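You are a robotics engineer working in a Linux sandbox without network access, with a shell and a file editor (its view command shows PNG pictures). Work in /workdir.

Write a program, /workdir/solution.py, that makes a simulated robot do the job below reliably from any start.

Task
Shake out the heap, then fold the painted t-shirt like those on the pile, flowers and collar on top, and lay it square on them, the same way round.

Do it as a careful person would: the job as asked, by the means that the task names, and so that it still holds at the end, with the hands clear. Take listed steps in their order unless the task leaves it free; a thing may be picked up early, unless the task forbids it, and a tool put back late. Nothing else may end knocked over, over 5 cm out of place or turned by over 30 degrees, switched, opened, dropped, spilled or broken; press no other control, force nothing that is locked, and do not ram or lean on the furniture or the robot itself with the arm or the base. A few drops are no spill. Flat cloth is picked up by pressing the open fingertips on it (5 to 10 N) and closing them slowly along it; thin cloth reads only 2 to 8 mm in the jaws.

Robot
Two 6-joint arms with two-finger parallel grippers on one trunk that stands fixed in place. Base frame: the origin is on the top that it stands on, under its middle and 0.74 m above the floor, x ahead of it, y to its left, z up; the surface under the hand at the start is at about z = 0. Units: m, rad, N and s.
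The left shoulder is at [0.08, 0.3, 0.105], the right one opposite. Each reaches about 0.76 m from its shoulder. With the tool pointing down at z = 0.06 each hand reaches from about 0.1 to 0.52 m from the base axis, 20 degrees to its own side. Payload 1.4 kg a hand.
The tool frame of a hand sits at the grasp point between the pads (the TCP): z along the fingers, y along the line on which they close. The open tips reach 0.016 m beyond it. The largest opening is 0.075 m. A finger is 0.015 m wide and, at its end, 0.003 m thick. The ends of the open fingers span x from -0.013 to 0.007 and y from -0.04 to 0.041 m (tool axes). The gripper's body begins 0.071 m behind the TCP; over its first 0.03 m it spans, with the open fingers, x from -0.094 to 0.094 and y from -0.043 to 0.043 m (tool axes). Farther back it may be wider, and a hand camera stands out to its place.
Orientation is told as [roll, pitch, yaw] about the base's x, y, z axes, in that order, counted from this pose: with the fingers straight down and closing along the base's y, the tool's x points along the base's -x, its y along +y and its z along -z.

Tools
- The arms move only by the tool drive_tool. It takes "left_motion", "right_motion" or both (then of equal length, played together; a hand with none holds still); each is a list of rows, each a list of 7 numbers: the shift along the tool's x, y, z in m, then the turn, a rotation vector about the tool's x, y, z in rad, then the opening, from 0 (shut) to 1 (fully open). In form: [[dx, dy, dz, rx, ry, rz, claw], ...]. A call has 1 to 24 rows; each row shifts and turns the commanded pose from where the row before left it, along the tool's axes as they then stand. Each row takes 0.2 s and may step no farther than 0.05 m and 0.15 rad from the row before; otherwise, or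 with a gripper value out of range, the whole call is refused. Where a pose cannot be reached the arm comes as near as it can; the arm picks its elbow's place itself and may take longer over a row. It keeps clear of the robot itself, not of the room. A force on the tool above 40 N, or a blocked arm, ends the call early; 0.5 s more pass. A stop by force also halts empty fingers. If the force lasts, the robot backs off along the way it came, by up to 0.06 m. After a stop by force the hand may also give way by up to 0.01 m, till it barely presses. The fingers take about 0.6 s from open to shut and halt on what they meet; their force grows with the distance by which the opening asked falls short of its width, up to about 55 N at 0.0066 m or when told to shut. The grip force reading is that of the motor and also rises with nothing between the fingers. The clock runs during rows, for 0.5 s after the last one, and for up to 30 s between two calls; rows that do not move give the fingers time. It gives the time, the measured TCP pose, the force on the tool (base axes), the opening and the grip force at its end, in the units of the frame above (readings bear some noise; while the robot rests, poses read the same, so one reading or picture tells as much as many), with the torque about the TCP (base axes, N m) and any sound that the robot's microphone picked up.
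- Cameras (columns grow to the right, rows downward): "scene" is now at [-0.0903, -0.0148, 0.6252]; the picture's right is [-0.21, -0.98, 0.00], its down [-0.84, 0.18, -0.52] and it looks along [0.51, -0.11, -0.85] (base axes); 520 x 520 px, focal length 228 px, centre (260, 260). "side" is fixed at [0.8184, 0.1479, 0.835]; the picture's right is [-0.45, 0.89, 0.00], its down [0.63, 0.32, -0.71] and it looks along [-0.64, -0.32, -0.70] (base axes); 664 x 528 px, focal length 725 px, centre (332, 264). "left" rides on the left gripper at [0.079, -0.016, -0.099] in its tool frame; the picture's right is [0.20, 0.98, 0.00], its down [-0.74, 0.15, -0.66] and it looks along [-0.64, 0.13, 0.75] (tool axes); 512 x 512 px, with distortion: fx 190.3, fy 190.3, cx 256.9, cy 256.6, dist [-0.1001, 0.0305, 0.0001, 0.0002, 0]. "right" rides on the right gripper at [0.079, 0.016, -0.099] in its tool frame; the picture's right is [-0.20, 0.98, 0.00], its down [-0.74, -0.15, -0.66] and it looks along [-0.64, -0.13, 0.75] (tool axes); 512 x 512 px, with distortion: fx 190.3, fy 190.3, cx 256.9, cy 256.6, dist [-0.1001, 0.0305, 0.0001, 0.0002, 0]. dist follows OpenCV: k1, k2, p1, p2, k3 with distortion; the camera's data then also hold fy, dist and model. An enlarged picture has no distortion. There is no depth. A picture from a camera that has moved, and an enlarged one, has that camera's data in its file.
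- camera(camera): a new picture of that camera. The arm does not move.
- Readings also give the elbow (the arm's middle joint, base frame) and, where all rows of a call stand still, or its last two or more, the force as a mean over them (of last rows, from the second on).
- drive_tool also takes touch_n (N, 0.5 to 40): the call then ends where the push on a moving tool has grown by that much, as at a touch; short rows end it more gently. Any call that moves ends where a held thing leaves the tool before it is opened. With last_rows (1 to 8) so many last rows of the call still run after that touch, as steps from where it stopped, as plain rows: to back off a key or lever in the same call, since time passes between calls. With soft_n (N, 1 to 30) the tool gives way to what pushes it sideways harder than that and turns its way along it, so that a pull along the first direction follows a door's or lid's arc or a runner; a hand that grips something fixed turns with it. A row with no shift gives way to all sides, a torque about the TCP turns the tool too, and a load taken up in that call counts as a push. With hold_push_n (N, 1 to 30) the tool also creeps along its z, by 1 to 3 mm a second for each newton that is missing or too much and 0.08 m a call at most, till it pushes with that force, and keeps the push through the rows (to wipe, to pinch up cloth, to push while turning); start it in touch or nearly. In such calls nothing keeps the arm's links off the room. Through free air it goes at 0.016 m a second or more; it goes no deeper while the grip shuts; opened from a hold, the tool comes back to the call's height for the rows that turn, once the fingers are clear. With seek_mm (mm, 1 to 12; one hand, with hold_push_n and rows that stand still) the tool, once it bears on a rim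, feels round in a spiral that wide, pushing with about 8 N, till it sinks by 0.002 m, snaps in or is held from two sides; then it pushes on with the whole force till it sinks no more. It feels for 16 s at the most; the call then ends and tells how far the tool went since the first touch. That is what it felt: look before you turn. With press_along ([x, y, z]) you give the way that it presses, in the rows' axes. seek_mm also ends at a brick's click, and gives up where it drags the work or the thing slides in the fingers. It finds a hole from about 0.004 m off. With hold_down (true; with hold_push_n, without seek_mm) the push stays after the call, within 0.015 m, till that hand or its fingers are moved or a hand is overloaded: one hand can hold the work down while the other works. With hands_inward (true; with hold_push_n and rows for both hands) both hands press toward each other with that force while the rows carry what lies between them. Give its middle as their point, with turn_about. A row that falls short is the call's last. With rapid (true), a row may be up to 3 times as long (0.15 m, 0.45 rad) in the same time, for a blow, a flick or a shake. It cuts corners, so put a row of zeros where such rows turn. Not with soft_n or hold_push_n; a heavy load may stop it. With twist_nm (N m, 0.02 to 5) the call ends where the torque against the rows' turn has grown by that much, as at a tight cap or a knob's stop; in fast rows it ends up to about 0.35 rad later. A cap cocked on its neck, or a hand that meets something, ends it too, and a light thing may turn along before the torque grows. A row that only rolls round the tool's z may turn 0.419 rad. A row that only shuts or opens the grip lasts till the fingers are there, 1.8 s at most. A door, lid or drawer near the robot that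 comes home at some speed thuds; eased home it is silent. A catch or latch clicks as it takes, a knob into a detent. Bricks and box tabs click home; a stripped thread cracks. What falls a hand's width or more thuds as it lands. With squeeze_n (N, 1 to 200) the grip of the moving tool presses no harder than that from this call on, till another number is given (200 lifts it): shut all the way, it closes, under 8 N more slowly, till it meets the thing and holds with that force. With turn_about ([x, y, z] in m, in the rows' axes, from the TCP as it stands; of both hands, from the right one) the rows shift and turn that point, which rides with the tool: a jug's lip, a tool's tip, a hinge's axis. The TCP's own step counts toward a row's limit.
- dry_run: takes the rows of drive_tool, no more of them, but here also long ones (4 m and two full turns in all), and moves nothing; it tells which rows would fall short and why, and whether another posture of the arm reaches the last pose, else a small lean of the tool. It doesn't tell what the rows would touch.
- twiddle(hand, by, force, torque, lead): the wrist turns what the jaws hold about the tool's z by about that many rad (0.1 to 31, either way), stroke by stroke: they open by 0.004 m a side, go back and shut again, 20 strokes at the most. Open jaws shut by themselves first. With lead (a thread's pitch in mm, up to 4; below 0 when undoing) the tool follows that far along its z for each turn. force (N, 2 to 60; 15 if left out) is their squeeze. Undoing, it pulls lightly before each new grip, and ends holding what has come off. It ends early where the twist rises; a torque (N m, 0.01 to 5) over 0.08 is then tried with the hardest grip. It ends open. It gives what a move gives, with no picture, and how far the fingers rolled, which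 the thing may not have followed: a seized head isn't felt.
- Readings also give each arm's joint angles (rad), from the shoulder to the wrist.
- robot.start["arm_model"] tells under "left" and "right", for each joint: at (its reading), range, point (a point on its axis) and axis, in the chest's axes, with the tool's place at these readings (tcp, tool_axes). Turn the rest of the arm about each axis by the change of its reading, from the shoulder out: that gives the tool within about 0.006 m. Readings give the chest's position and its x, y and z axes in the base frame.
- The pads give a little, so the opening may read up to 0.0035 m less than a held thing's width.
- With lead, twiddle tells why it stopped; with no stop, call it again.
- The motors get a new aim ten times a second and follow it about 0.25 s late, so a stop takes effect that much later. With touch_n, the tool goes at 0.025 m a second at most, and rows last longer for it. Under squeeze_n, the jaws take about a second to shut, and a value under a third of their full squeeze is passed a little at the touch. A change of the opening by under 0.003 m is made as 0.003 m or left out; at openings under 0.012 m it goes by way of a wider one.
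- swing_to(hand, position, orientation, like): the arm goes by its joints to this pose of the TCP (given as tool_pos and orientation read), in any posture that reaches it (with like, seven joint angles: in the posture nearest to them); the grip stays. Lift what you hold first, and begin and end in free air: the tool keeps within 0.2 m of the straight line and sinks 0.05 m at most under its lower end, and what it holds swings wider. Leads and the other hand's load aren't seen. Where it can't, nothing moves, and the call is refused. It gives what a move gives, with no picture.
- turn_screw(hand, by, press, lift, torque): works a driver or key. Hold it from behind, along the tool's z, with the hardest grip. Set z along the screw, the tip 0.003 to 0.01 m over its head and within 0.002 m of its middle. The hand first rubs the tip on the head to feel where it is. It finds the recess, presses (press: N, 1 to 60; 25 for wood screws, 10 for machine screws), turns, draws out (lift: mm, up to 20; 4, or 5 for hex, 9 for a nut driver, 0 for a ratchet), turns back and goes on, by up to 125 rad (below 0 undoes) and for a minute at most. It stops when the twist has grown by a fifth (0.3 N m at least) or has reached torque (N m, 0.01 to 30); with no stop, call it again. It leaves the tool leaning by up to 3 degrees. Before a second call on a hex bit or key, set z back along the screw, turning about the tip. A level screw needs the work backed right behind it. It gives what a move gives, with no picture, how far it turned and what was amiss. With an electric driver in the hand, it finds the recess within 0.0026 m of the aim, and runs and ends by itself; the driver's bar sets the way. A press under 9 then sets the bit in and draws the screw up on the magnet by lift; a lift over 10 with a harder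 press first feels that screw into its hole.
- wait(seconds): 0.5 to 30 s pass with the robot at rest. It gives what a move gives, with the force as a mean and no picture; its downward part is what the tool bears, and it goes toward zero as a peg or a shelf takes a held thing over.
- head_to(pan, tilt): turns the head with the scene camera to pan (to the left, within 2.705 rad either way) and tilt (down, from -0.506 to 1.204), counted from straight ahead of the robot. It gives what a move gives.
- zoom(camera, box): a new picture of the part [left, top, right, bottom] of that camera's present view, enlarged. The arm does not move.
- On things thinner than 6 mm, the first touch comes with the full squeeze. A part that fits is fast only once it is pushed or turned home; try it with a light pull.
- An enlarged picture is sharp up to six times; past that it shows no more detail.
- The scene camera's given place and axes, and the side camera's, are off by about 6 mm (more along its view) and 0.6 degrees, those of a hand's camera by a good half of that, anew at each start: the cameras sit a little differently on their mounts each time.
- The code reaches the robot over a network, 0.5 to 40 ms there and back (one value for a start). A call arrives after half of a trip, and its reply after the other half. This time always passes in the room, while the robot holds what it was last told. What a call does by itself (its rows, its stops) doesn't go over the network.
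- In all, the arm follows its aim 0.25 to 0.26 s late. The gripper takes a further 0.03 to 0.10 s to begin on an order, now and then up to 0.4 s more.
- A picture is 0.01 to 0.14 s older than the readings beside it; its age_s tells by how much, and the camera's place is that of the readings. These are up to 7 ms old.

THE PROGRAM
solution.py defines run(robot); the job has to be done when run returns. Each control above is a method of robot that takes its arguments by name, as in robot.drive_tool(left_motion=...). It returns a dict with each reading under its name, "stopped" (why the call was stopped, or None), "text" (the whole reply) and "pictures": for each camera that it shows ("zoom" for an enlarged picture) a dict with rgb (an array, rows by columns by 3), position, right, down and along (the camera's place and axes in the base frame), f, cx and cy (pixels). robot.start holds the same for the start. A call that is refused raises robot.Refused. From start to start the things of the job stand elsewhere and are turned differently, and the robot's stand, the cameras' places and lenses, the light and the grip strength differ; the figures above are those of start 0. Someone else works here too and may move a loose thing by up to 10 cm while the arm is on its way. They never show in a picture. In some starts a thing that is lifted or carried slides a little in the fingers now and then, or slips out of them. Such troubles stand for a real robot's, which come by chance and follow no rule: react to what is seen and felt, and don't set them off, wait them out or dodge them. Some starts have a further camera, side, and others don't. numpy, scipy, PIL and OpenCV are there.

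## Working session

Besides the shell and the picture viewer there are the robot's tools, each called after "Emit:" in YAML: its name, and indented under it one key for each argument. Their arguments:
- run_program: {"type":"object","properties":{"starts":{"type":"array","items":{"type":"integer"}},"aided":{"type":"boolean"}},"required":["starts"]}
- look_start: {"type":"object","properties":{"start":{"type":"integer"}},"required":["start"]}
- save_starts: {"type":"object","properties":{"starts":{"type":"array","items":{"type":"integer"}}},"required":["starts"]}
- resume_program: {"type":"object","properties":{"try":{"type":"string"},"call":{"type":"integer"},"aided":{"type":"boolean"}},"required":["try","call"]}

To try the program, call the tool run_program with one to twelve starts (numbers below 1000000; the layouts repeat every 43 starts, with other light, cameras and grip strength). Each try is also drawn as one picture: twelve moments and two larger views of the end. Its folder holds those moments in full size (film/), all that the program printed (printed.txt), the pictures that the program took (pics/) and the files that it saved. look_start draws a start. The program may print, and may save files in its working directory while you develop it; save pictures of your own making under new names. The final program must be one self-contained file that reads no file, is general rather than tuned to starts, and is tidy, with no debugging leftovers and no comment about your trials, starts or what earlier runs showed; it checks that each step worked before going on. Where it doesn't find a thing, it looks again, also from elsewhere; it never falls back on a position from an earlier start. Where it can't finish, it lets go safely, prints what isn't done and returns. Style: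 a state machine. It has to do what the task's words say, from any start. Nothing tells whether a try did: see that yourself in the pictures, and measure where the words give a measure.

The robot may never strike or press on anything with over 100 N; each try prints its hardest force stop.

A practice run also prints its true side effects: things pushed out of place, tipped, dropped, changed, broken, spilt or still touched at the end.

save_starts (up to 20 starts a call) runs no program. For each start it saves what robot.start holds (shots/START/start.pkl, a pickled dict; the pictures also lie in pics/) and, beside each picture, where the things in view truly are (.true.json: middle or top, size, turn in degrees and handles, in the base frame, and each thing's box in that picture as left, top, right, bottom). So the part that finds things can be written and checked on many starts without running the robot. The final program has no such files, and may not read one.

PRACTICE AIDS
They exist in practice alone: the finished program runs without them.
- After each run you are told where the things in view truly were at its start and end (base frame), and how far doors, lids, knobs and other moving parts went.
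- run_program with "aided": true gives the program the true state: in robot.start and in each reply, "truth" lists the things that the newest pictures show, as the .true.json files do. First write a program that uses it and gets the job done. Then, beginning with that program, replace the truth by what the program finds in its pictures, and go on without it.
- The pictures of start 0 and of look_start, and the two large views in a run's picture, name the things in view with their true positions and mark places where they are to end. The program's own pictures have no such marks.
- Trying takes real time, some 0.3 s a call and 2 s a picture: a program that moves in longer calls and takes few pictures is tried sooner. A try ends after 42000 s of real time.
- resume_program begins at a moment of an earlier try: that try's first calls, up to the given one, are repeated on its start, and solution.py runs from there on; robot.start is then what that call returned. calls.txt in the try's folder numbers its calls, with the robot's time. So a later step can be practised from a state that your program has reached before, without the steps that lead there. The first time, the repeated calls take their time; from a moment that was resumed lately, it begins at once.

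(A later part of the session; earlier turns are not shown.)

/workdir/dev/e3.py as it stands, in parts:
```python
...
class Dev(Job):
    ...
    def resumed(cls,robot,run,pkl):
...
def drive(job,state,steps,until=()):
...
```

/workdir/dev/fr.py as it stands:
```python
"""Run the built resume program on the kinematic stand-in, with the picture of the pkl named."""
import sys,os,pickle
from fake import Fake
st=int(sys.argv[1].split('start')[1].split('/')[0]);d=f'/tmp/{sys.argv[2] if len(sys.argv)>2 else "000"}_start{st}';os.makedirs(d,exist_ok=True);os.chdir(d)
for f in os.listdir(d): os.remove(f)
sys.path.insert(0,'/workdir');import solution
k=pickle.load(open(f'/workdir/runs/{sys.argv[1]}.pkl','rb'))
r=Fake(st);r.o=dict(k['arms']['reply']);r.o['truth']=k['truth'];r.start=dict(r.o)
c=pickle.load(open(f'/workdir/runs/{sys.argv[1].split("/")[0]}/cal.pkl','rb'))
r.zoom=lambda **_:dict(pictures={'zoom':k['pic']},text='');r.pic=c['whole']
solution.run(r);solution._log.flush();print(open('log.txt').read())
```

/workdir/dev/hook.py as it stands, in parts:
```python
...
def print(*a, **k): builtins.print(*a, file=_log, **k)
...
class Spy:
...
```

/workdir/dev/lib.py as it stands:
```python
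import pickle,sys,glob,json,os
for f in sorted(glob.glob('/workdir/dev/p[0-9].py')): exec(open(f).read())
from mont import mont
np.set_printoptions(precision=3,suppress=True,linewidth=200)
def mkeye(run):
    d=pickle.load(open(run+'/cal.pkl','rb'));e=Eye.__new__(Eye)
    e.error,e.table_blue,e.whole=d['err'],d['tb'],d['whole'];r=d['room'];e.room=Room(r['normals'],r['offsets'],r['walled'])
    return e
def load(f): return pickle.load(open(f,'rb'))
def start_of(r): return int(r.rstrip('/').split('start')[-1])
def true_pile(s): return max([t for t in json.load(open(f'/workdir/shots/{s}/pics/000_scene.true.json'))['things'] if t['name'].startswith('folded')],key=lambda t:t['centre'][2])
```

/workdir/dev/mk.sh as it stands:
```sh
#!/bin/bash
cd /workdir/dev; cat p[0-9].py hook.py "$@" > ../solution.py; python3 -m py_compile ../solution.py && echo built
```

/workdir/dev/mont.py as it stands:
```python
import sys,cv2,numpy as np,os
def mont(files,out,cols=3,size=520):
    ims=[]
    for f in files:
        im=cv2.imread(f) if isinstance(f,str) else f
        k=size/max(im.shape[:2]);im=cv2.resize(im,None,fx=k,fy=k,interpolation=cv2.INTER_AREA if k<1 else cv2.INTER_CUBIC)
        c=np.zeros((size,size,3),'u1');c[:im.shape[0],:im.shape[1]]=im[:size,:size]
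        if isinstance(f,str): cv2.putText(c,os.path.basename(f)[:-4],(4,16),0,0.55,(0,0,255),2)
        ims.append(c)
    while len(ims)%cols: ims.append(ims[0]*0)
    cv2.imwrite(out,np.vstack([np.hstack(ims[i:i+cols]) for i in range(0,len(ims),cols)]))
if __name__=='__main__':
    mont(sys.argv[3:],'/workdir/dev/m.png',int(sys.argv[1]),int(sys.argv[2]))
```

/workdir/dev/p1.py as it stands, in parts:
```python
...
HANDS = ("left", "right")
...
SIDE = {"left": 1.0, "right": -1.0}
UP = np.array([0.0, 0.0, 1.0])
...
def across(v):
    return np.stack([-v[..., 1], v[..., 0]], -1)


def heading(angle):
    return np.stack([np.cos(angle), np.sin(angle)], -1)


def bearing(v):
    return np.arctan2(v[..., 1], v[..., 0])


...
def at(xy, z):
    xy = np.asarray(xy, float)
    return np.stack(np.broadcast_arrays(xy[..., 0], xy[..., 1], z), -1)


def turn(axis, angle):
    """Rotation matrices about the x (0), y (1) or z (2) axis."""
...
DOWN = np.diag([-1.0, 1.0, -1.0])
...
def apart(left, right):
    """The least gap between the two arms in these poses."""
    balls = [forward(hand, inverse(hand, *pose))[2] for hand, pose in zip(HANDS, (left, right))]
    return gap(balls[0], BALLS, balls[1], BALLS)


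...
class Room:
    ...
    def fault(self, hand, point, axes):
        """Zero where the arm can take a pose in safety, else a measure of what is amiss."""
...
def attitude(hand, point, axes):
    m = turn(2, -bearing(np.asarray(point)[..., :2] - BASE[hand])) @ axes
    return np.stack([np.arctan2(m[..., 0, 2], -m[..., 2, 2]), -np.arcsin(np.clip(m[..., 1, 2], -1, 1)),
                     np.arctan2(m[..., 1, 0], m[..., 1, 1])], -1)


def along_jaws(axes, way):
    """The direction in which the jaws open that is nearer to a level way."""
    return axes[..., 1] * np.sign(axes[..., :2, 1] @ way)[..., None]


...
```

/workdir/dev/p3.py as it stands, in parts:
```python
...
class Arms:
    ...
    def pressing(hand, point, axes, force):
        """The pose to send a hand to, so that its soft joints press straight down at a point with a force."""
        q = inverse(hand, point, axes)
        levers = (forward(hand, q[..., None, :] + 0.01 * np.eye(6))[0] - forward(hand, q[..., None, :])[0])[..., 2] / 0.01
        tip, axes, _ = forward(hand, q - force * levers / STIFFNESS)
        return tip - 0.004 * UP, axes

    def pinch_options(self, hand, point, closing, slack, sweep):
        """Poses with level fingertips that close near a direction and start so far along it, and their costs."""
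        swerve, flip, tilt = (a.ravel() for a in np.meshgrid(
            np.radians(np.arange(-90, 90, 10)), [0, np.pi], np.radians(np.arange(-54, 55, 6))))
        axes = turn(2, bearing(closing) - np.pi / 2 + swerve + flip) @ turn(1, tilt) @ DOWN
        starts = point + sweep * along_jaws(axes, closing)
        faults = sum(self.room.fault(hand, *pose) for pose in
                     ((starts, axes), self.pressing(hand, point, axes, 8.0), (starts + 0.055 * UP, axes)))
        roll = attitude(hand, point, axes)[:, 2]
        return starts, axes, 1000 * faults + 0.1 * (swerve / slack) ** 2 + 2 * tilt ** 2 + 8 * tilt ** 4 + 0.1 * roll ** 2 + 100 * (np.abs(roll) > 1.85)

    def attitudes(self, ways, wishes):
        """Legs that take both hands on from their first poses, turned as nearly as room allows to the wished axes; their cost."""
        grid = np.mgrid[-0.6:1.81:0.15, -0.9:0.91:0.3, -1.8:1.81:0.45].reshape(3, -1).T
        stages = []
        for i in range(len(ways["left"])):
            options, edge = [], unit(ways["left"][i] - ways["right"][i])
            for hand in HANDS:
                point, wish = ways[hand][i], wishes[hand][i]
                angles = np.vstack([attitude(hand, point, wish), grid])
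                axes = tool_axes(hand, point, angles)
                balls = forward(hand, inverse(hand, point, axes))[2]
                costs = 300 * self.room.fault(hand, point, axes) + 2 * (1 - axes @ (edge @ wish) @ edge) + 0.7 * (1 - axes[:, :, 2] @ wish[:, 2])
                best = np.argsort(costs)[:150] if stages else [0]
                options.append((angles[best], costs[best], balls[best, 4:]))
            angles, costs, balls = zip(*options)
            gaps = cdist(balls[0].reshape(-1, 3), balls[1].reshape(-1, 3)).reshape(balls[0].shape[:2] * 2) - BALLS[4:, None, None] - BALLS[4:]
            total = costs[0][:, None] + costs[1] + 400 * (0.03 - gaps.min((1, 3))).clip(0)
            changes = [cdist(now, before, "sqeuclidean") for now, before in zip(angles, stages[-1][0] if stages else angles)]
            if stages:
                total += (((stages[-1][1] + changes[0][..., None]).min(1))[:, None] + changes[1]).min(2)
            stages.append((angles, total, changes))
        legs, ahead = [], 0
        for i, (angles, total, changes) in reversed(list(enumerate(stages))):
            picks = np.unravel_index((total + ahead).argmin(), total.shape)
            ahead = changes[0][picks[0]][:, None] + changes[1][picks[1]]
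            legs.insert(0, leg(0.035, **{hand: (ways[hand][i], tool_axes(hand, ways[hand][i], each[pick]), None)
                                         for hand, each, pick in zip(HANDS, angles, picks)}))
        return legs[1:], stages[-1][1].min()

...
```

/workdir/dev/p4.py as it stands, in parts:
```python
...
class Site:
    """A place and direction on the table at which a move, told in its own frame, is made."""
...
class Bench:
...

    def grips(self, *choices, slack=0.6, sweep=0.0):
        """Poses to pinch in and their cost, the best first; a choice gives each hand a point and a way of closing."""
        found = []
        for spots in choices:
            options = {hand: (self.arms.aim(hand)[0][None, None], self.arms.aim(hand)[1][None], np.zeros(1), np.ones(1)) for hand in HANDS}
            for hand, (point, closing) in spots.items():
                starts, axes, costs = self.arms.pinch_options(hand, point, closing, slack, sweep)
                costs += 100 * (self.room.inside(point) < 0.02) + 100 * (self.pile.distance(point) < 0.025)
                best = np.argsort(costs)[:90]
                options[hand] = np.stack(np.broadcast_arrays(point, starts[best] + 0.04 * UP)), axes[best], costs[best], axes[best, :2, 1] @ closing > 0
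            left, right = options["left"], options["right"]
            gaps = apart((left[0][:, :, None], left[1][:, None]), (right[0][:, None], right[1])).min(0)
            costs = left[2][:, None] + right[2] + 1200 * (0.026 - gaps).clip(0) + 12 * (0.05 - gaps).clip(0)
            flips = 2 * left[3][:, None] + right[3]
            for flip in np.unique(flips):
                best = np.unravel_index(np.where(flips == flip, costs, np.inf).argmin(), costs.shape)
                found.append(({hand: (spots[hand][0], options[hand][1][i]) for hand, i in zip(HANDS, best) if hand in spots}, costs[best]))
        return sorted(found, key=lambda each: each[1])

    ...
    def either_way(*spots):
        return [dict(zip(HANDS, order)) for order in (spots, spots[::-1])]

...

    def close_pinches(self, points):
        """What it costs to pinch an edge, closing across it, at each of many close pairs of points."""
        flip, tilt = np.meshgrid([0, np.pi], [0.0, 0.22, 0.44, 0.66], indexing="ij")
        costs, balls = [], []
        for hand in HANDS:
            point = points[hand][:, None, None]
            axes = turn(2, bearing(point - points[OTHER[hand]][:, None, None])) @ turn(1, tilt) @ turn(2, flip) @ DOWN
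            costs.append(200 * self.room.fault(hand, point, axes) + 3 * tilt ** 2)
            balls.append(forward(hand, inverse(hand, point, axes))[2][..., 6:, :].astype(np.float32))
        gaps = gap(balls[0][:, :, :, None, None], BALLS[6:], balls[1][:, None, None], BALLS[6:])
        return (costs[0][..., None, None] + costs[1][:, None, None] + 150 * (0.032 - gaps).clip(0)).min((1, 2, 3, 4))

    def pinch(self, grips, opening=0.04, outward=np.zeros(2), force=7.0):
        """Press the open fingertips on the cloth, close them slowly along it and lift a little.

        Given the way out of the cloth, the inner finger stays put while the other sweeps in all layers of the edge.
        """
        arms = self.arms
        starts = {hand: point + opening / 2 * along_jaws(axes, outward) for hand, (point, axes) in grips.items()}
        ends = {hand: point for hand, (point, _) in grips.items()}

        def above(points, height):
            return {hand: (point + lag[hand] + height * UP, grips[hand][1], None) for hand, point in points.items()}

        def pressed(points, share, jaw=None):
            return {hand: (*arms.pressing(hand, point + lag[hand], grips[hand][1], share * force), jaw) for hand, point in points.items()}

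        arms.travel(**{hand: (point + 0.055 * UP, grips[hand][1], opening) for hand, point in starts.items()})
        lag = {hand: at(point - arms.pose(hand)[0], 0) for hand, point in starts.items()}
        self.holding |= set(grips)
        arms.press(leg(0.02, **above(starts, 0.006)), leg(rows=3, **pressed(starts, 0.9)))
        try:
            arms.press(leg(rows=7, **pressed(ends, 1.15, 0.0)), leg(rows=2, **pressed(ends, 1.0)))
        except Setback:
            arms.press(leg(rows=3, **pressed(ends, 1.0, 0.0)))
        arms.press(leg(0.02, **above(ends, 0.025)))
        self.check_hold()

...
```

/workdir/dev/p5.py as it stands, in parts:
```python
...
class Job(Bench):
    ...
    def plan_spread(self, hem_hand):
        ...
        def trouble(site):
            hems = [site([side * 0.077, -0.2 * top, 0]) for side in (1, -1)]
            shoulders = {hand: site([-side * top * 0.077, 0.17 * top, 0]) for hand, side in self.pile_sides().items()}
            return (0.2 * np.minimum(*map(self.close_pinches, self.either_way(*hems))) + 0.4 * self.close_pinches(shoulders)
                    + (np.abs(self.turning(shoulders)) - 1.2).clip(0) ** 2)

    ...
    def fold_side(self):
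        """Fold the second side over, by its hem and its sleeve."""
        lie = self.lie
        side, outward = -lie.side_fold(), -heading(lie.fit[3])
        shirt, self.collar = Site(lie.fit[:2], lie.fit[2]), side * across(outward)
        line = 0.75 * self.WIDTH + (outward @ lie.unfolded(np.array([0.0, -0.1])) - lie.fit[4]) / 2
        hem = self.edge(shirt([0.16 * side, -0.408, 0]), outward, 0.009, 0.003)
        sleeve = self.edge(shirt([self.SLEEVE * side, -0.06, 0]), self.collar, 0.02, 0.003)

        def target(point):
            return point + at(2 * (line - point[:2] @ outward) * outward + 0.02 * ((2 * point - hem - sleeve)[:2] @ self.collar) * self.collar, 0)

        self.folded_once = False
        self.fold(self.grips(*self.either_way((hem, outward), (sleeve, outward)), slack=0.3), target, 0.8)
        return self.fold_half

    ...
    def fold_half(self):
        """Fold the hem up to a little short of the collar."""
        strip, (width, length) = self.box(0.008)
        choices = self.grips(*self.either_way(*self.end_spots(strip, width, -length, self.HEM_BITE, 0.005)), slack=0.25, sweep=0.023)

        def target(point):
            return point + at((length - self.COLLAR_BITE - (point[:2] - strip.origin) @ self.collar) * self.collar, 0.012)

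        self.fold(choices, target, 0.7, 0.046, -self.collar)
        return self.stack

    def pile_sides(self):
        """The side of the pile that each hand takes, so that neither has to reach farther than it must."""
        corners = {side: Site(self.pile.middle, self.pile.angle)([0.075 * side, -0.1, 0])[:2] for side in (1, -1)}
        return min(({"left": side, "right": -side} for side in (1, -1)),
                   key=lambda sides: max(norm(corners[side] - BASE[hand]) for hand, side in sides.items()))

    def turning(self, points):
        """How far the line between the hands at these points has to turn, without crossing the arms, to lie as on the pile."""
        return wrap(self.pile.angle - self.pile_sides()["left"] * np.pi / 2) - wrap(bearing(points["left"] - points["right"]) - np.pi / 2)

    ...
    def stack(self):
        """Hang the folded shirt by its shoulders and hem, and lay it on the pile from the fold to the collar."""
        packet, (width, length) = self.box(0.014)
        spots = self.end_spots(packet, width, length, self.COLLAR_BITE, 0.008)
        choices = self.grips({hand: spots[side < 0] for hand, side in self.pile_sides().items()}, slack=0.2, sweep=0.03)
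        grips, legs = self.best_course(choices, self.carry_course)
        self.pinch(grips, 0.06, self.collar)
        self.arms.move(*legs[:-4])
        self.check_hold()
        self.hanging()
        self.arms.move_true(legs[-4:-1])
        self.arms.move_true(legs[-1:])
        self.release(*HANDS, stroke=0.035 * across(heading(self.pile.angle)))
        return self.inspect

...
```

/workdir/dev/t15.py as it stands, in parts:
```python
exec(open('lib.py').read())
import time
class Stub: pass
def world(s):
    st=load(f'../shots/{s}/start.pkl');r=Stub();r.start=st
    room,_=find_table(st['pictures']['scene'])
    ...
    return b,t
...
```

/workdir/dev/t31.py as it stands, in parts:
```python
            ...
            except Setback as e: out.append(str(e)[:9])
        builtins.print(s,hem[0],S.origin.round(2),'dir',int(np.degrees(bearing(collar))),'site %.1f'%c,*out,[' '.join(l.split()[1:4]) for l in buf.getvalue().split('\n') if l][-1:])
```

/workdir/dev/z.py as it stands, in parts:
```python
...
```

```bash
cd /workdir/dev; cat > t33.py <<'E'
from t15 import *
import sys
s=int(sys.argv[1]);j,_=world(s)
for h in HANDS: j.arms.sent[h]=(np.array([0.35,0.33*SIDE[h],0.16]),DOWN)
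S=Site(np.array([float(sys.argv[2]),float(sys.argv[3])]),np.radians(float(sys.argv[4])-90));collar=across(heading(S.angle))
for y in(0.17,-0.2):
  sp=[S([sd*0.077,y,0]) for sd in(-1,1)];out=collar*np.sign(y)
  print('y',y,sp,'pile sides',j.pile_sides())
  for order in(sp,sp[::-1]):
    o={}
    for h,p in zip(HANDS,order):
        st,ax,c=j.arms.pinch_options(h,p,out,0.2,0.03)
        c=c.reshape(2,18,19)[:,9];ax=ax.reshape(2,18,19,3,3)[:,9];st=st.reshape(2,18,19,3)[:,9]
        o[h]=(p,ax.reshape(-1,3,3),c.ravel())
        print(h,p[:2]);print(np.minimum(c,99).round(0).astype(int))
    g=apart((o['left'][0],o['left'][1][:,None]),(o['right'][0],o['right'][1]))
    tot=o['left'][2][:,None]+o['right'][2]+1200*(0.026-g).clip(0)+12*(0.05-g).clip(0)
    i,k=np.unravel_index(tot.argmin(),tot.shape);print('best',divmod(i,19),divmod(k,19),tot.min().round(1),g[i,k].round(3))
E
python3 t33.py 21 0.3 0.05 105
```

```text
y 0.17 [array([0.182, 0.194, 0.   ]), array([0.33 , 0.234, 0.   ])] pile sides {'left': -1, 'right': 1}
left [0.182 0.194]
[[99 97 79 63 46 27 14  6  3  0  0  0  0  1  1  2  8 23 63]
 [99 99 99 99 99 99 99 99 99 99 99 99 99 99 99 99 99 99 99]]
right [0.33  0.234]
[[48 99 99 99 99 99 99 99 99 99 99 99 99 99 99 99 99 99 99]
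 [99 99 99 99 99 99 99 99 99 99 99 99 99 99 99 99 99 99 99]]
best (np.int64(0), np.int64(15)) (np.int64(0), np.int64(0)) 127.1 -0.037
left [0.33  0.234]
[[17  5  3  2  1  1  0  0  0  0  0  0  0  5 49 99 99 99 99]
 [99 99 99 99 99 99 99 99 99 99 99 99 99 99 99 99 99 99 99]]
right [0.182 0.194]
[[99 87 66 49 99 99 99 99 99 99 99 99 99 99 99 99 99 99 99]
 [99 99 99 99 99 99 99 99 99 99 99 99 99 99 99 99 99 99 99]]
best (np.int64(0), np.int64(5)) (np.int64(0), np.int64(3)) 84.7 -0.003
y -0.2 [array([ 0.277, -0.163,  0.   ]), array([ 0.426, -0.123,  0.   ])] pile sides {'left': -1, 'right': 1}
left [ 0.277 -0.163]
[[99 99 99 99 99 99 99 99 99 99 99 99 99 99 99 99 99 99 99]
 [99 99 99 99 99 99 99 99 99 99 99 99 99 99 99 99 99 99 99]]
right [ 0.426 -0.123]
[[99 99 99 99 99 99 99 99 99 99 99 99 99 99 99 99 99 99 99]
 [56 28 15  4  1  1  0  0  0  0 24 99 99 99 99 99 99 99 99]]
best (np.int64(0), np.int64(13)) (np.int64(1), np.int64(3)) 352.4 -0.006
left [ 0.426 -0.123]
[[99 99 99 99 99 99 99 99 99 99 99 99 99 99 99 99 99 99 99]
 [99 99 99 99 99 99 99 99 99 99 99 99 99 99 99 99 99 99 99]]
right [ 0.277 -0.163]
[[99 99 99 99 99 99 99 99 99 99 99 99 99 99 99 99 99 99 99]
 [99 99 99 99 99 99 99 93 23  4  0  0  0  2 31 66 99 99 99]]
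best (np.int64(0), np.int64(18)) (np.int64(1), np.int64(12)) 285.2 -0.056
```

```bash
cd /workdir/dev; cat > t34.py <<'E'
from t15 import *
import sys
s=int(sys.argv[1]);j,_=world(s);j.room.pile=None
most=int(sys.argv[2])
def opts(hand,point,closing,sweep):
    swerve, flip, tilt = (a.ravel() for a in np.meshgrid(np.radians(np.arange(-most,most+1,10)), [0, np.pi], np.radians(np.arange(-42, 43, 7))))
    axes = turn(2, bearing(closing) - np.pi / 2 + swerve + flip) @ turn(1, tilt) @ DOWN
    starts = point + sweep * along_jaws(axes, closing)
    faults = sum(j.room.fault(hand, *pose) for pose in ((starts, axes), j.arms.pressing(hand, point, axes, 8.0), (starts + 0.055 * UP, axes)))
    c=1000*faults+2*tilt**2+8*tilt**4+100*(np.abs(attitude(hand,point,axes)[:,2])>1.95)
    b=np.argsort(c)[:60];return axes[b],c[b]
def cost(p,out):
    best=(99,' ')
    for k,sd in enumerate((1,-1)):
        pl,pr=at(p+sd*0.077*across(out),0),at(p-sd*0.077*across(out),0)
        (al,cl),(ar,cr)=opts('left',pl,out,0.02),opts('right',pr,out,0.02)
        if cl[0]+cr[0]>20: continue
        g=apart((pl,al[:,None]),(pr,ar));best=min(best,((cl[:,None]+cr+1200*(0.026-g).clip(0)).min(),'+-'[k]))
    return best
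xs=np.arange(0.56,0.06,-0.04);ys=np.arange(0.3,-0.31,-0.05);out=[]
for deg in map(int,sys.argv[3:]):
    rows=[f'{deg:<38}']
    for x in xs: rows.append(' '.join('%2d'%v if v<20 else ' .' for v,_ in (cost(np.array([x,y]),heading(np.radians(deg))) for y in ys)))
    out.append(rows)
for k in range(0,len(out),4):
  for i in range(len(xs)+1): print('%.2f'%xs[i-1] if i else '    ',' | '.join(o[i] for o in out[k:k+4]))
E
(python3 t34.py 21 10 0 22 45 67 90 112 135 157 > a.txt &  python3 t34.py 21 30 0 22 45 67 90 112 135 157 > b.txt; wait); cat a.txt b.txt; grep -h 'PINCH\|STATE' ../runs/0{23,28,29,30,31}*/log.txt
```

```text
     0                                      | 22                                     | 45                                     | 67                                    
0.56  .  .  .  .  .  . 13  .  .  .  .  .  . |  .  .  .  .  .  .  .  .  .  .  .  .  . |  .  .  .  .  .  .  .  .  .  .  .  .  . |  .  .  .  .  .  .  .  .  .  .  .  .  .
0.52  .  .  .  .  3  2  1  2  3  .  .  .  . |  .  .  .  .  .  .  .  .  .  .  8  .  . |  .  .  .  .  .  .  .  .  .  .  .  .  . |  .  .  .  .  .  .  .  .  .  .  .  .  .
0.48  .  .  5  1  1  0  0  0  1  1  5  .  . |  .  .  .  .  .  .  1 13  3  3  2 12  . |  .  .  .  .  .  .  .  .  .  .  . 18  . |  .  .  .  .  .  .  .  .  .  .  .  .  .
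0.44  .  3  1  1  0  0  0  0  0  1  1 13  . |  .  .  .  .  3  1  0  0  0  0  1 12  . |  .  .  .  .  .  .  .  3  3  7  7  7  . |  .  .  .  .  .  .  .  .  . 18  7 12  .
0.40  .  3  1  0  0  0  1  0  0  1  3 12  . |  .  .  .  1  0  0  0  0  0  0  1 12  . |  .  .  .  .  . 13  3  1  1  1  1  3  . |  .  .  .  .  .  .  8 14  7  3  3 15  .
0.36  3  1  0  0  0  0  1  0  1  1  3 17  . |  .  .  1  0  0  0  0  0  0  0  3 14  . |  .  .  .  .  .  3  0  0  0  0  0  6  . |  .  .  .  .  . 11  3  1  3  1  3 17  .
0.32  1  1  0  0  0  1  1  1  1  3 12  .  . |  .  3  1  1  0  0  0  0  0  1  5  .  . |  .  .  .  1  0  0  0  0  0  0  0 19  . |  .  .  .  .  .  3  1  1  0  0  3  .  .
0.28  1  0  0  0  0  1  1  1  3  8  .  .  . |  3  1  1  1  1  0  0  0  1  3 17  .  . |  .  .  . 10  1  0  0  0  0  0  0  .  . |  .  .  .  .  .  1  0  0  0  0  5  .  .
0.24  1  0  0  0  1  1  1  1 14  .  .  .  . |  1  1  1  1  1  1  0  0  3 14  .  .  . |  .  .  .  .  7  0  0  0  0  0  8  .  . |  .  .  .  .  1  0  0  0  0  0 10  .  .
0.20  1  0  1  1  1  1  1  5  .  .  .  .  . |  2  .  .  .  .  1  1  7  7  .  .  .  . |  .  .  .  . 14  0  0  0  0  2  .  .  . |  .  .  .  .  0  0  0  8  0  0  .  .  .
0.16 16  .  .  . 13  .  .  .  .  .  .  .  . |  .  .  .  .  . 10 18  .  .  .  .  .  . |  .  .  .  .  .  0  0  9  . 17  .  .  . |  .  .  .  .  2  0 18  . 11  0  .  .  .
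0.12  .  .  .  .  .  .  .  .  .  .  .  .  . |  .  .  .  .  .  .  .  .  .  .  .  .  . |  .  .  .  .  .  0  .  .  .  .  .  .  . |  .  .  .  .  9  .  .  .  .  1  .  .  .
0.08  .  .  .  .  .  .  .  .  .  .  .  .  . |  .  .  .  .  .  .  .  .  .  .  .  .  . |  .  .  .  .  .  3  .  .  .  .  .  .  . |  .  .  .  .  0  .  .  .  .  .  .  .  .
     90                                     | 112                                    | 135                                    | 157                                   
0.56  .  .  .  .  .  .  .  .  .  .  .  .  . |  .  .  .  .  .  .  .  .  .  .  .  .  . |  .  .  .  .  .  .  .  .  .  .  .  .  . |  .  . 12  .  .  .  .  .  .  .  .  .  .
0.52  .  .  .  .  .  .  .  .  .  .  .  .  . |  .  .  .  .  .  .  .  .  .  .  .  .  . |  .  .  .  . 12  .  .  .  .  .  .  .  . |  .  .  3  3  3 16  .  .  .  .  .  .  .
0.48  .  .  .  .  .  .  .  .  .  .  .  .  . |  .  .  . 18  .  .  .  .  .  .  .  .  . |  .  7  7  7  3  6 12  .  .  .  .  .  . |  .  3  1  1  0  0  0  0  3  .  .  .  .
0.44  .  .  .  . 18  .  .  .  .  .  .  .  . |  . 17  7  7  7 18  .  .  .  .  .  .  . |  4  3  1  1  1  1  3 17  .  .  .  .  . |  3  1  1  0  0  0  0  0  0  1  .  .  .
0.40  .  .  .  . 17 16  .  . 18 18  .  .  . |  . 17  3  3  3  6  8 19  .  .  .  .  . |  3  1  0  0  0  0  0  1  .  .  .  .  . |  3  1  0  0  0  0  0  0  0  0  9  .  .
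0.36  .  .  .  .  1  4  7 12  1  .  .  .  . |  . 19  3  1  1  1  3  8  .  .  .  .  . |  3  1  0  0  0  0  0  0  1  8  .  .  . |  1  1  0  0  0  0  0  0  1  3 13  .  .
0.32  .  .  .  .  1  0 12  0  1  .  .  .  . |  .  .  3  0  0  0  0  2  .  .  .  .  . |  1  1  0  0  0  0  0  0 10  .  .  .  . |  1  0  0  0  0  0  0  1  3 19  .  .  .
0.28  .  .  .  .  5  9  . 13  5  .  .  .  . |  .  .  8  0  0  0  0  0 19  .  .  .  . |  3  1  0  0  0  0  0  1 15  .  .  .  . |  1  0  0  0  0  0  1  1 10  .  .  .  .
0.24  .  .  .  .  5  4 15  4  3 19  .  .  . |  .  .  .  1  0  0  0  0 17  .  .  .  . |  .  1  0  0  0  0  0 16  .  .  .  .  . |  1  0  0  0  0  0  1 10  .  .  .  .  .
0.20  .  .  .  .  1  1  3  1  1 15  .  .  . |  .  .  .  0  0  6  2  0 12  .  .  .  . |  .  .  0  1  2  0  0 10  .  .  .  .  . |  .  0  0  0  0  1  1  .  .  .  .  .  .
0.16  .  .  .  .  5 11  .  .  5  .  .  .  . |  .  .  .  7  9  .  . 11 11  .  .  .  . |  .  .  .  .  .  . 14 14  .  .  .  .  . |  .  .  . 11  1  4  9  .  .  .  .  .  .
0.12  .  .  .  . 14  .  .  .  .  3  .  .  . |  .  .  . 11  .  .  .  .  8  .  .  .  . |  .  .  .  .  .  .  .  .  .  .  .  .  . |  .  .  .  .  .  .  .  .  .  .  .  .  .
0.08  .  .  .  2  9  .  .  .  .  0  .  .  . |  .  .  .  8  .  .  .  .  2  .  .  .  . |  .  .  .  .  .  .  .  .  .  .  .  .  . |  .  .  .  .  .  .  .  .  .  .  .  .  .
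     0                                      | 22                                     | 45                                     | 67                                    
0.56  .  .  .  .  4  2  3  2  4  .  .  .  . |  .  .  .  .  .  .  .  . 11 15  .  .  . |  .  .  .  .  .  .  .  6  5  5  9  .  . |  .  .  .  .  .  .  .  6  5  5  8  .  .
0.52  .  . 17  3  2  1  1  1  2  3 17  .  . |  .  .  .  .  .  .  3  3  3  2  8  .  . |  .  .  .  .  .  .  6  5  4  4  4  .  . |  .  .  .  .  .  .  6  5  4  4  4  .  .
0.48  .  .  3  1  1  0  0  0  1  1  3  .  . |  .  .  .  .  3  2  1  0  0  0  1  3  . |  .  .  .  .  .  6  5  4  4  4  3  3  . |  .  .  .  .  .  6  5  4  4  4  4  3  .
0.44  .  3  1  0  0  0  0  0  0  1  1  3  . |  .  .  3  2  1  0  0  0  0  0  0  2  6 |  .  .  .  . 19  5  1  2  3  0  0  1  5 |  .  .  .  .  4  5  4  4  2  2  2  1  .
0.40  3  1  0  0  0  0  0  0  0  0  3  3  . |  .  3  2  1  0  0  0  0  0  0  1  1  6 |  .  .  .  .  3  1  0  0  0  0  0  1  6 |  .  .  .  4  4  3  4  3  0  0  0  1  3
0.36  1  0  0  0  0  0  0  0  0  0  3  3  . |  .  3  1  0  0  0  0  0  0  0  1  3 17 |  .  .  .  3  0  0  0  0  0  0  0  1  . |  .  .  . 16  4  1  3  0  0  0  0  0  .
0.32  1  0  0  0  0  0  0  0  1  3  3 10  . |  3  1  0  0  0  0  0  0  0  0  0  9  . |  .  .  3  1  0  0  0  0  0  0  0  1  . |  .  .  .  .  7  0  0  0  0  0  0  5  .
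0.28  0  0  0  0  0  0  0  0  3  3  5 19  . |  1  1  0  0  0  0  0  0  0  1  3 13  . |  .  3  2  2  0  0  0  0  0  0  0  4  . |  .  .  .  3  0  0  0  0  0  0  1  9  .
0.24  0  0  0  0  0  0  1  1  3  3 10  .  . |  1  0  0  0  0  0  0  0  0  2 12  .  . |  .  . 12  5  6  0  0  0  0  0  0 12  . |  .  .  .  1  0  0  0  0  0  0  3  .  .
0.20  0  0  0  0  0  1  1  3  6 10  .  .  . |  1  7  .  2  5  6  0  0  1  5  .  .  . |  .  .  .  3  1  0  0  0  0  0  2  .  . |  .  .  .  1  0  0  0  0  0  0 15  .  .
0.16  9  .  .  .  3  2  3  . 19  .  .  .  . |  .  .  .  . 12  1  0  1  8  .  .  .  . |  .  .  .  . 13  0  1  6  1  8 12  .  . |  .  .  .  .  0  0 12  .  7  0  .  .  .
0.12  .  .  .  .  .  .  .  .  .  .  .  .  . |  .  .  .  .  .  3  0  .  .  .  .  .  . |  .  .  .  .  .  0  .  .  . 18 18  .  . |  .  .  .  .  6  9  .  .  .  1  .  .  .
0.08  .  .  .  .  .  .  .  .  .  .  .  .  . |  .  .  .  .  .  3  .  .  .  .  .  .  . |  .  .  .  .  .  0  .  .  .  .  .  .  . |  .  .  .  .  0  .  .  .  . 15  .  .  .
     90                                     | 112                                    | 135                                    | 157                                   
0.56  .  .  .  .  . 16  . 16  .  .  .  .  . |  .  .  5  5  5  6  6  .  .  .  .  .  . |  .  .  5  4  5  5  6  .  .  .  .  .  . |  .  . 12  2  5  4  6  .  .  .  .  .  .
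0.52  .  .  . 11  6  5  9  5  6 11 14  .  . |  .  .  4  4  4  5  5  6  .  .  .  .  . |  . 16  3  4  4  4  5  6  .  .  .  .  . |  .  .  3  1  0  0  1  2  3  .  .  .  .
0.48  .  .  4  4  4  4  5  4  4  4  4  .  . |  .  3  2  2  4  4  4  5 16 15  .  .  . |  .  3  1  0  3  4  4  5 17  .  .  .  . |  .  3  1  0  0  0  0  0  1  3  .  .  .
0.44  .  .  3  3  3  3  2  4  4  3  3  4  . |  .  3  0  0  1  1  4  5  4  5  .  .  . |  3  1  0  0  0  0  0  0  3  .  .  .  . |  3  1  0  0  0  0  0  0  0  1  3  .  .
0.40  .  .  2  1  1  0  1  0  1  1  2  4  . |  .  1  0  0  0  0  1 13  4  4  .  .  . |  3  0  0  0  0  0  0  0  0  3  .  .  . |  3  0  0  0  0  0  0  0  0  0  3  3  .
0.36  .  .  2  1  0  0  0  0  0  1  1  8  . |  3  1  0  0  0  0  0  0 10  5  .  .  . |  1  0  0  0  0  0  0  0  1  3  5  .  . |  1  0  0  0  0  0  0  0  0  1  3 10 19
0.32  .  .  2  1  0  0  0  0  0  1  2  .  . | 11  1  0  0  0  0  0  0  0  6  .  .  . |  1  0  0  0  0  0  0  0 16 14  . 19  . |  1  0  0  0  0  0  0  2 11 10  3 11  .
0.28  .  .  7  1  0  0  0  0  0  0  6  .  . |  .  1  0  0  0  0  0  0  0  0  .  .  . |  1  0  0  0  0  0  0  8 12 13 10  .  . |  0  0  0  0  0  0  2 14 14 12 10 19  .
0.24  .  .  .  0  0  0  0  0  0  0 10  .  . |  .  .  1  0  0  0  0  0  0  0  .  .  . |  .  0  0  0  0  0  0  1 10 11 19  .  . |  0  0  0  0  0  0  7 17 10 11 14  .  .
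0.20  .  .  .  2  0  0  1  0  0  2  .  .  . |  .  .  .  0  0  0  0  0  0 10  .  .  . |  .  .  0  0  0  0  0 13  7  .  .  .  . | 17  0  0  0  0  2  .  .  4  .  .  .  .
0.16  .  .  .  .  0  4  . 14  0  2  .  .  . |  .  .  .  0  2  .  .  6  0  .  .  .  . |  .  .  .  6  6  .  . 19  .  .  .  .  . |  .  .  .  0  3 10  .  .  .  .  .  .  .
0.12  .  .  .  .  0  .  .  .  7  3  .  .  . |  .  .  .  9  .  .  .  .  7  .  .  .  . |  .  .  .  8  .  .  .  .  .  .  .  .  . |  .  .  .  .  .  .  .  .  .  .  .  .  .
0.08  .  .  .  0  0  .  .  .  .  0  .  .  . |  .  .  .  8  .  .  .  .  2  8  .  .  . |  .  .  .  .  .  .  .  .  .  .  .  .  . |  .  .  .  .  .  .  .  .  .  .  .  .  .
STATE fold_half call 153 t 0 wall 2
PINCH {'left': (array([ 0.45 , -0.111]), array([0.47, 0.43, 0.68])), 'right': (array([ 0.315, -0.185]), array([ 0.1 , -0.01, -0.07]))}
STATE stack call 164 t 262.1 wall 86
PINCH {'left': (array([0.28 , 0.199]), array([-0.05,  0.2 , -1.33])), 'right': (array([0.14, 0.13]), array([0.08, 0.06, 0.65]))}
STATE recover call 166 t 265.0 wall 107
STATE fold_half call 153 t 0 wall 3
PINCH {'left': (array([0.135, 0.147]), array([-0.07, -0.08,  0.83])), 'right': (array([0.282, 0.202]), array([ 0.51, -0.11, -0.18]))}
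STATE stack call 165 t 268.1 wall 160
PINCH {'left': (array([ 0.409, -0.025]), array([-0.02,  0.21, -1.47])), 'right': (array([ 0.27 , -0.095]), array([ 0. , -0. , -0.3]))}
STATE recover call 167 t 270.8 wall 173
STATE fold_half call 153 t 0 wall 2
PINCH {'left': (array([ 0.45 , -0.111]), array([0.66, 0.55, 0.59])), 'right': (array([ 0.315, -0.185]), array([ 0.1 , -0.03, -0.24]))}
STATE stack call 164 t 270.0 wall 189
PINCH {'left': (array([0.349, 0.104]), array([-0.14,  0.39, -1.21])), 'right': (array([0.226, 0.006]), array([0.29, 0.13, 0.41]))}
STATE inspect call 180 t 295.1 wall 380
STATE judge call 134 t 0 wall 2
STATE fold_side call 135 t 0 wall 4
PINCH {'left': (array([0.374, 0.22 ]), array([ 0.  , -0.  ,  0.79])), 'right': (array([ 0.513, -0.072]), array([0.18, 0.38, 1.12]))}
STATE fold_half call 145 t 226.6 wall 96
PINCH {'left': (array([ 0.453, -0.113]), array([0.6 , 0.63, 0.71])), 'right': (array([ 0.328, -0.193]), array([ 0.1 , -0.03, -0.34]))}
STATE recover call 154 t 246.9 wall 234
STATE judge call 155 t 248.7 wall 246
```

```bash
cd /workdir/dev; grep -h KEEP ../runs/030*/log.txt; cat > r.py <<'E'
CAMS=('fold_side','fold_half','stack')
def run(robot):
    job=Dev.resumed(Spy(robot),'030_start21','k004_stack')
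    drive(job,job.stack,3)
E
./mk.sh e3.py r.py; python3 fr.py 030_start21/k004_stack | cut -c1-220 | grep -v 'lag\|drive_tool'; python3 z.py 3 400 ../runs/030*/k*.pkl
```

```text
KEEP k001_fold_half 154
KEEP k002_cams 
KEEP k003_cams 
KEEP k004_stack 166
KEEP k005_cams 
KEEP k006_carry 
KEEP k007_cams 
KEEP k008_inspect 182
built
STATE stack call 166 t 0 wall 2
TRUTH [[0.207, 0.207, 0.01], [0.151, 0.183, 0.006], [0.199, 0.1, 0.005], [0.272, 0.12, 0.005]] [0.175, 0.183, 0.002] 0.27 0.052
LOOK stack  area 0.041 pile [0.623 0.218] 184
KEEP k001_stack 167
BOX [0.238 0.12 ] 37.0 [0.203 0.206]
  course 1.2 17.7 0.0 [[-0.1, 0.3, -1.4], [0.1, 0.1, 0.9]]
  course 2.3 18.4 0.0 [[-0.1, 0.2, -1.2], [-0.0, -0.2, -1.7]]
  course 3.0 17.7 0.0 [[-0.1, 0.4, 1.8], [-0.0, -0.1, -1.7]]
  course 3.7 15.7 0.0 [[-0.1, 0.4, 1.8], [0.3, -0.0, -0.1]]
PINCH {'left': (array([0.268, 0.218]), array([-0.07,  0.31, -1.36])), 'right': (array([0.14 , 0.112]), array([0.06, 0.08, 0.91]))}
KEEP k002_cams 
KEEP k003_carry 
KEEP k004_cams 
STATE inspect call 181 t 20.9 wall 5
FINAL {'name': 'painted t-shirt', 'centre': [0.237, 0.104, 0.016], 'corners': [[0.238, 0.24, 0.005], [0.112, 0.135, 0.011], [0.212, -0.023, 0.027], [0.357, 0.089, 0.021]], 'top_z': 0.052, 'own_corners': [[0.207, 0.207, 0
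  own [array([ 0.415, -0.02 ,  0.01 ]), array([ 0.473, -0.   ,  0.006]), array([0.431, 0.086, 0.005]), array([0.357, 0.072, 0.005]), array([0.449, 0.002, 0.002])]
KEEP k005_inspect 183
```

View /workdir/dev/m.png

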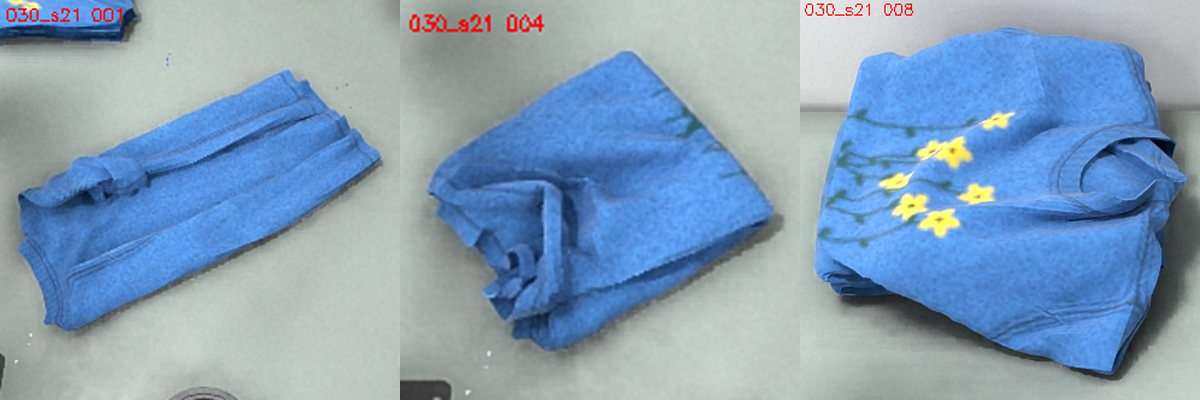

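```bash
cd /workdir/dev; cp p3.py old_p3b.txt; cp p4.py old_p4b.txt; cp p5.py old_p5b.txt; python3 - <<'E'
import re
s=open('p1.py').read()
s=s.replace("""    return axes[..., 1] * np.sign(axes[..., :2, 1] @ way)[..., None]""","""    return axes[..., 1] * np.sign((axes[..., :2, 1] * way).sum(-1, keepdims=True))""")
open('p1.py','w').write(s)
s=open('p3.py').read()
a=s.index("    def pinch_options");b=s.index("    def attitudes")
s=s[:a]+'''    def pinch_options(self, hand, point, closing, slack, sweep, rough=False):
        """The best poses with level fingertips that close near a direction and start so far along it, and their costs."""
        yaw, tilt = np.radians(np.mgrid[-180:180:20, -39:40:13] if rough else np.mgrid[-180:180:10, -48:49:6]).reshape(2, -1)
        point, closing = point[..., None, :], closing[..., None, :]
        axes = turn(2, bearing(closing) - np.pi / 2 + yaw) @ turn(1, tilt) @ DOWN
        starts = point + sweep * along_jaws(axes, closing)
        poses = [(starts, axes)] * 3 if rough else [(starts, axes), self.pressing(hand, point, axes, 8.0), (starts + 0.055 * UP, axes)]
        faults = 2 * self.room.fault(hand, *poses[0]) if rough else sum(self.room.fault(hand, *pose) for pose in poses)
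        roll = attitude(hand, point, axes)[..., 2]
        costs = 1000 * faults + (np.sin(yaw) / slack) ** 2 + 2 * tilt ** 2 + 12 * tilt ** 4 + 0.1 * roll ** 2 + 100 * (np.abs(roll) > 1.85)
        best = np.argsort(costs)[..., :12 if rough else 90]
        return (np.take_along_axis(starts, best[..., None], -2), np.take_along_axis(axes, best[..., None, None], -3),
                np.take_along_axis(costs, best, -1))

'''+s[b:]
s=s.replace('''        poses = [(starts, axes)] * 3 if rough else [(starts, axes), self.pressing(hand, point, axes, 8.0), (starts + 0.055 * UP, axes)]
        faults = 2 * self.room.fault(hand, *poses[0]) if rough else sum(self.room.fault(hand, *pose) for pose in poses)
''','''        faults = self.room.fault(hand, starts, axes) * (1 + rough)
        if not rough:
            faults += self.room.fault(hand, *self.pressing(hand, point, axes, 8.0)) + self.room.fault(hand, starts + 0.055 * UP, axes)
''')
open('p3.py','w').write(s)
s=open('p4.py').read()
s=s.replace("def grips(self, *choices, slack=0.6, sweep=0.0):","def grips(self, *choices, slack=1.5, sweep=0.0):")
s=s.replace('''                best = np.argsort(costs)[:90]
                options[hand] = np.stack(np.broadcast_arrays(point, starts[best] + 0.04 * UP)), axes[best], costs[best], axes[best, :2, 1] @ closing > 0
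''','''                options[hand] = np.stack(np.broadcast_arrays(point, starts + 0.04 * UP)), axes, costs, axes[:, :2, 1] @ closing > 0
''')
a=s.index("    def close_pinches");b=s.index("    def pinch(")
s=s[:a]+'''    def close_pinches(self, points, slack):
        """Roughly what it costs to pinch an edge, closing across it, at each of many close pairs of points."""
        closing = across(points["left"] - points["right"])
        (_, left, costs), (_, right, more) = (self.arms.pinch_options(hand, points[hand], closing, slack, 0.0, True) for hand in HANDS)
        gaps = apart((points["left"][:, None, None], left[:, :, None]), (points["right"][:, None, None], right[:, None]))
        return (costs[:, :, None] + more[:, None] + 600 * (0.03 - gaps).clip(0)).min((1, 2))

'''+s[b:]
open('p4.py','w').write(s)
s=open('p5.py').read()
s=s.replace("slack=0.3)","slack=0.9)").replace("slack=0.25,","slack=0.9,").replace("slack=0.2,","slack=0.5,")
s=s.replace('''            return (0.2 * np.minimum(*map(self.close_pinches, self.either_way(*hems))) + 0.4 * self.close_pinches(shoulders)
                    + (np.abs(self.turning(shoulders)) - 1.2).clip(0) ** 2)''','''            return (0.5 * np.minimum(*[self.close_pinches(points, 0.9) for points in self.either_way(*hems)])
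                    + 0.5 * self.close_pinches(shoulders, 0.5) + (np.abs(self.turning(shoulders)) - 1.2).clip(0) ** 2)''')
open('p5.py','w').write(s)
E
sed -i 's/slack=0.25/slack=0.9/; s/slack=0.2,/slack=0.5,/' t31.py; sed -i "s/'site %.1f'%c,/'site %.1f cpu %d'%(c,t),/" t31.py
(python3 t31.py 2 21 3 > a.txt & python3 t31.py 0 7 11 > b.txt; wait); cat a.txt b.txt
```

```text
2 r [0.26 0.02] dir 115 site 5.7 cpu 7 [(0.5, 90), (0.5, 50)]  [(0.2, 0), (0.4, 80)] ['6.9 15.8 0.0']
2 l [0.3  0.08] dir -95 site 13.0 cpu 7 [(0.1, 90), (0.7, 80)]  [(0.0, 0), (0.4, 29)] ['3.3 27.4 0.002']
21 r [0.27 0.02] dir 115 site 4.2 cpu 7 [(0.5, 90), (0.5, 50)]  [(0.2, 0), (0.4, 70)] ['6.7 13.9 0.001']
21 l [0.32 0.08] dir -95 site 8.6 cpu 7 [(0.2, 39), (0.7, 90)]  [(0.1, 10), (0.4, 29)] ['3.3 28.0 0.0']
3 r [0.26 0.02] dir 115 site 5.9 cpu 7 [(0.5, 90), (0.5, 50)]  [(0.3, 30), (0.3, 89)] ['6.9 20.3 0.0']
3 l [0.3  0.08] dir -95 site 13.0 cpu 7 [(0.1, 90), (0.7, 80)]  [(0.0, 0), (0.4, 29)] ['3.3 30.2 0.002']
0 r [0.27 0.02] dir 100 site 5.2 cpu 7 [(0.5, 59), (0.2, 60)]  [(0.3, 10), (0.5, 90)] ['11.7 12.5 0.004']
0 l [0.29 0.02] dir -65 site 6.2 cpu 7 [(0.2, 40), (0.4, 80)]  [(0.5, 50), (0.3, 70)] ['11.2 21.9 0.002']
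7 r [0.27 0.02] dir 105 site 7.2 cpu 7 the hands [(0.2, 9), (0.8, 79)] ['13.9 6.2 0.0']
7 l [0.29 0.02] dir -65 site 6.2 cpu 8 [(0.2, 40), (0.4, 80)]  [(0.5, 90), (0.1, 90)] ['10.3 20.7 0.0']
11 r [0.27 0.03] dir 120 site 5.6 cpu 7 [(0.5, 90), (0.3, 0)]  [(0.2, 10), (0.4, 70)] ['7.0 9.9 0.0']
11 l [0.29 0.11] dir -145 site 8.9 cpu 8 the hands the hands ['8.6 26.0 0.101']
```

```bash
cd /workdir/dev; ./mk.sh e3.py r.py; python3 fr.py 030_start21/k004_stack | cut -c1-220 | grep 'course\|PINCH\|SETB\|Error'; python3 z.py 4 330 ../runs/02[1-4]*/k*{stack,inspect}.pkl ../runs/02[1-4]*/k*carry.jpg; grep -h 'w 0.00' ../runs/023*/log.txt | cut -c1-200 | tail
```

```text
built
  course 1.5 17.7 0.0 [[-0.1, 0.3, -1.4], [0.1, 0.1, 0.9]]
  course 2.8 18.4 0.0 [[-0.1, 0.2, -1.2], [-0.0, -0.2, -1.7]]
  course 3.7 17.7 0.0 [[-0.1, 0.4, 1.8], [-0.0, -0.1, -1.7]]
  course 4.5 15.7 0.0 [[-0.1, 0.4, 1.8], [0.3, -0.0, -0.1]]
PINCH {'left': (array([0.268, 0.218]), array([-0.07,  0.31, -1.36])), 'right': (array([0.14 , 0.112]), array([0.06, 0.08, 0.91]))}
  [157 drive_tool wall 18 dt 2.4 t 255.2] L [0.4549, -0.1063, 0.0204] F[-3.3, 4.4, 6.2] w 0.0022 R [0.3211, -0.195, 0.0197] F[-0.5, -1.4, 14.0] w 0.0048
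  [158 drive_tool wall 10 dt 1.3 t 256.5] L [0.4464, -0.1064, 0.0392] F[0.0, 0.3, 0.3] w 0.0022 R [0.3152, -0.1912, 0.0369] F[1.2, -0.1, -1.1] w 0.0019
  [161 drive_tool wall 28 dt 3.9 t 260.4] L [0.2862, 0.194, 0.0498] F[0.9, -0.7, 1.3] w 0.0022 R [0.1471, 0.1371, 0.0478] F[0.2, 1.6, 1.1] w 0.0019
```

View /workdir/dev/m.png

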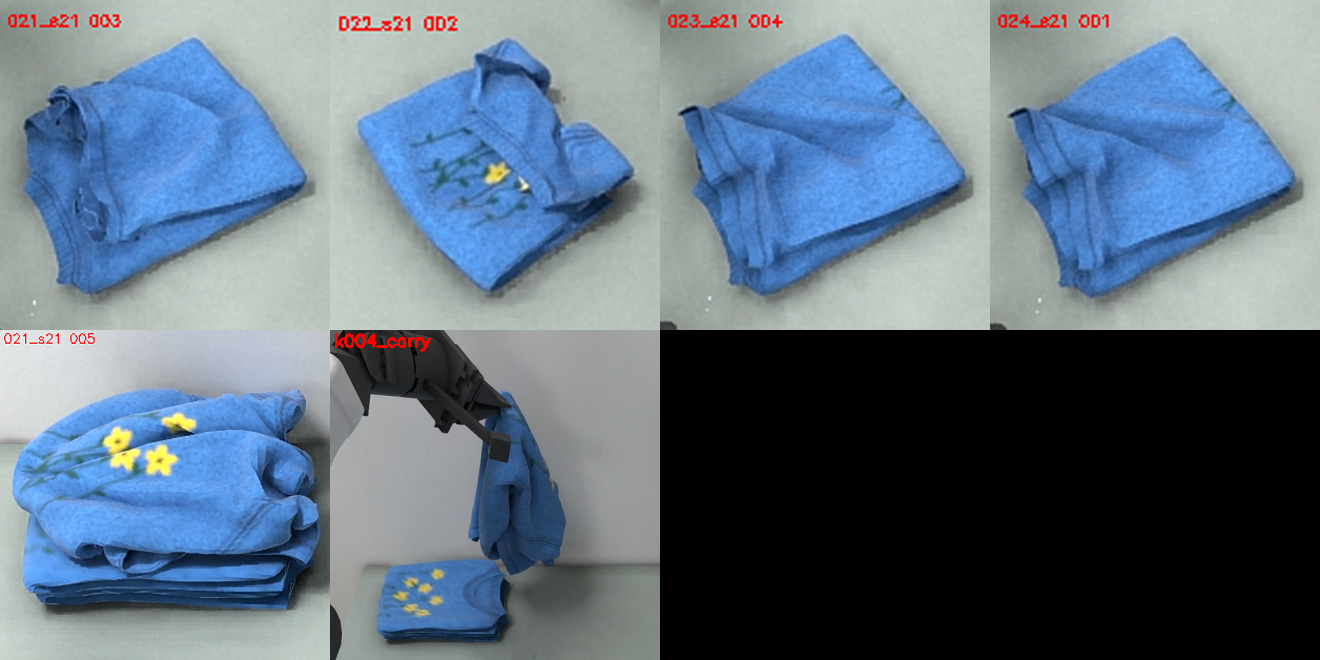

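```bash
cd /workdir/dev; sed -i "s/030_start21/023_start21/" r.py; grep KEEP ../runs/023*/log.txt; ./mk.sh e3.py r.py; python3 fr.py 023_start21/k004_stack | cut -c1-220 | grep 'course\|PINCH\|SETB\|Error\|BOX'
```

```text
KEEP k001_fold_half 154
KEEP k002_cams 
KEEP k003_cams 
KEEP k004_stack 166
built
BOX [0.244 0.11 ] 32.0 [0.201 0.207]
  course 2.0 13.7 0.0 [[0.0, -0.1, -1.5], [0.1, 0.0, 0.5]]
  course 3.5 19.0 0.0 [[-0.1, 0.3, -1.3], [-0.0, -0.3, -1.6]]
  course 4.9 16.0 0.0 [[-0.1, 0.4, 1.8], [0.2, -0.0, -0.2]]
PINCH {'left': (array([0.289, 0.195]), array([ 0.01, -0.1 , -1.51])), 'right': (array([0.143, 0.118]), array([0.09, 0.05, 0.47]))}
```

Emit:
resume_program:
  try: "023_start21"
  call: 166
  aided: true

```text
start 21: the program ran to its end; ended at 297 s after 18 calls; force stops 0; side effects: none; picture: runs/033_start21/film.png
truly, at the start (base frame, m): painted t-shirt middle [0.194, 0.111, 0.028], its own corners (two of the hem, then the upper outer ends) [[0.147, 0.065, 0.002], [0.237, 0.048, 0.002], [0.276, 0.061, 0.001], [0.1, 0.112, 0.001]], the middle of its top edge [0.26, 0.188, 0.002], 20% lying open; folded blue t-shirt middle [0.613, 0.212, 0.031], turned -176.0 degrees; folded blue t-shirt middle [0.619, 0.207, 0.01], turned -178.0 degrees
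truly, at the end (base frame, m): painted t-shirt middle [0.638, 0.2, 0.058], its own corners (two of the hem, then the upper outer ends) [[0.684, 0.12, 0.056], [0.593, 0.114, 0.062], [0.598, 0.193, 0.065], [0.672, 0.195, 0.077]], the middle of its top edge [0.619, 0.124, 0.068], 25% lying open; folded blue t-shirt middle [0.617, 0.208, 0.031], turned -176.0 degrees; folded blue t-shirt middle [0.623, 0.203, 0.01], turned -179.0 degrees; teal painted ornament middle [0.522, -0.405, 0.59], turned 180.0 degrees; pink painted ornament middle [0.412, -0.405, 0.56], turned -110.0 degrees
```

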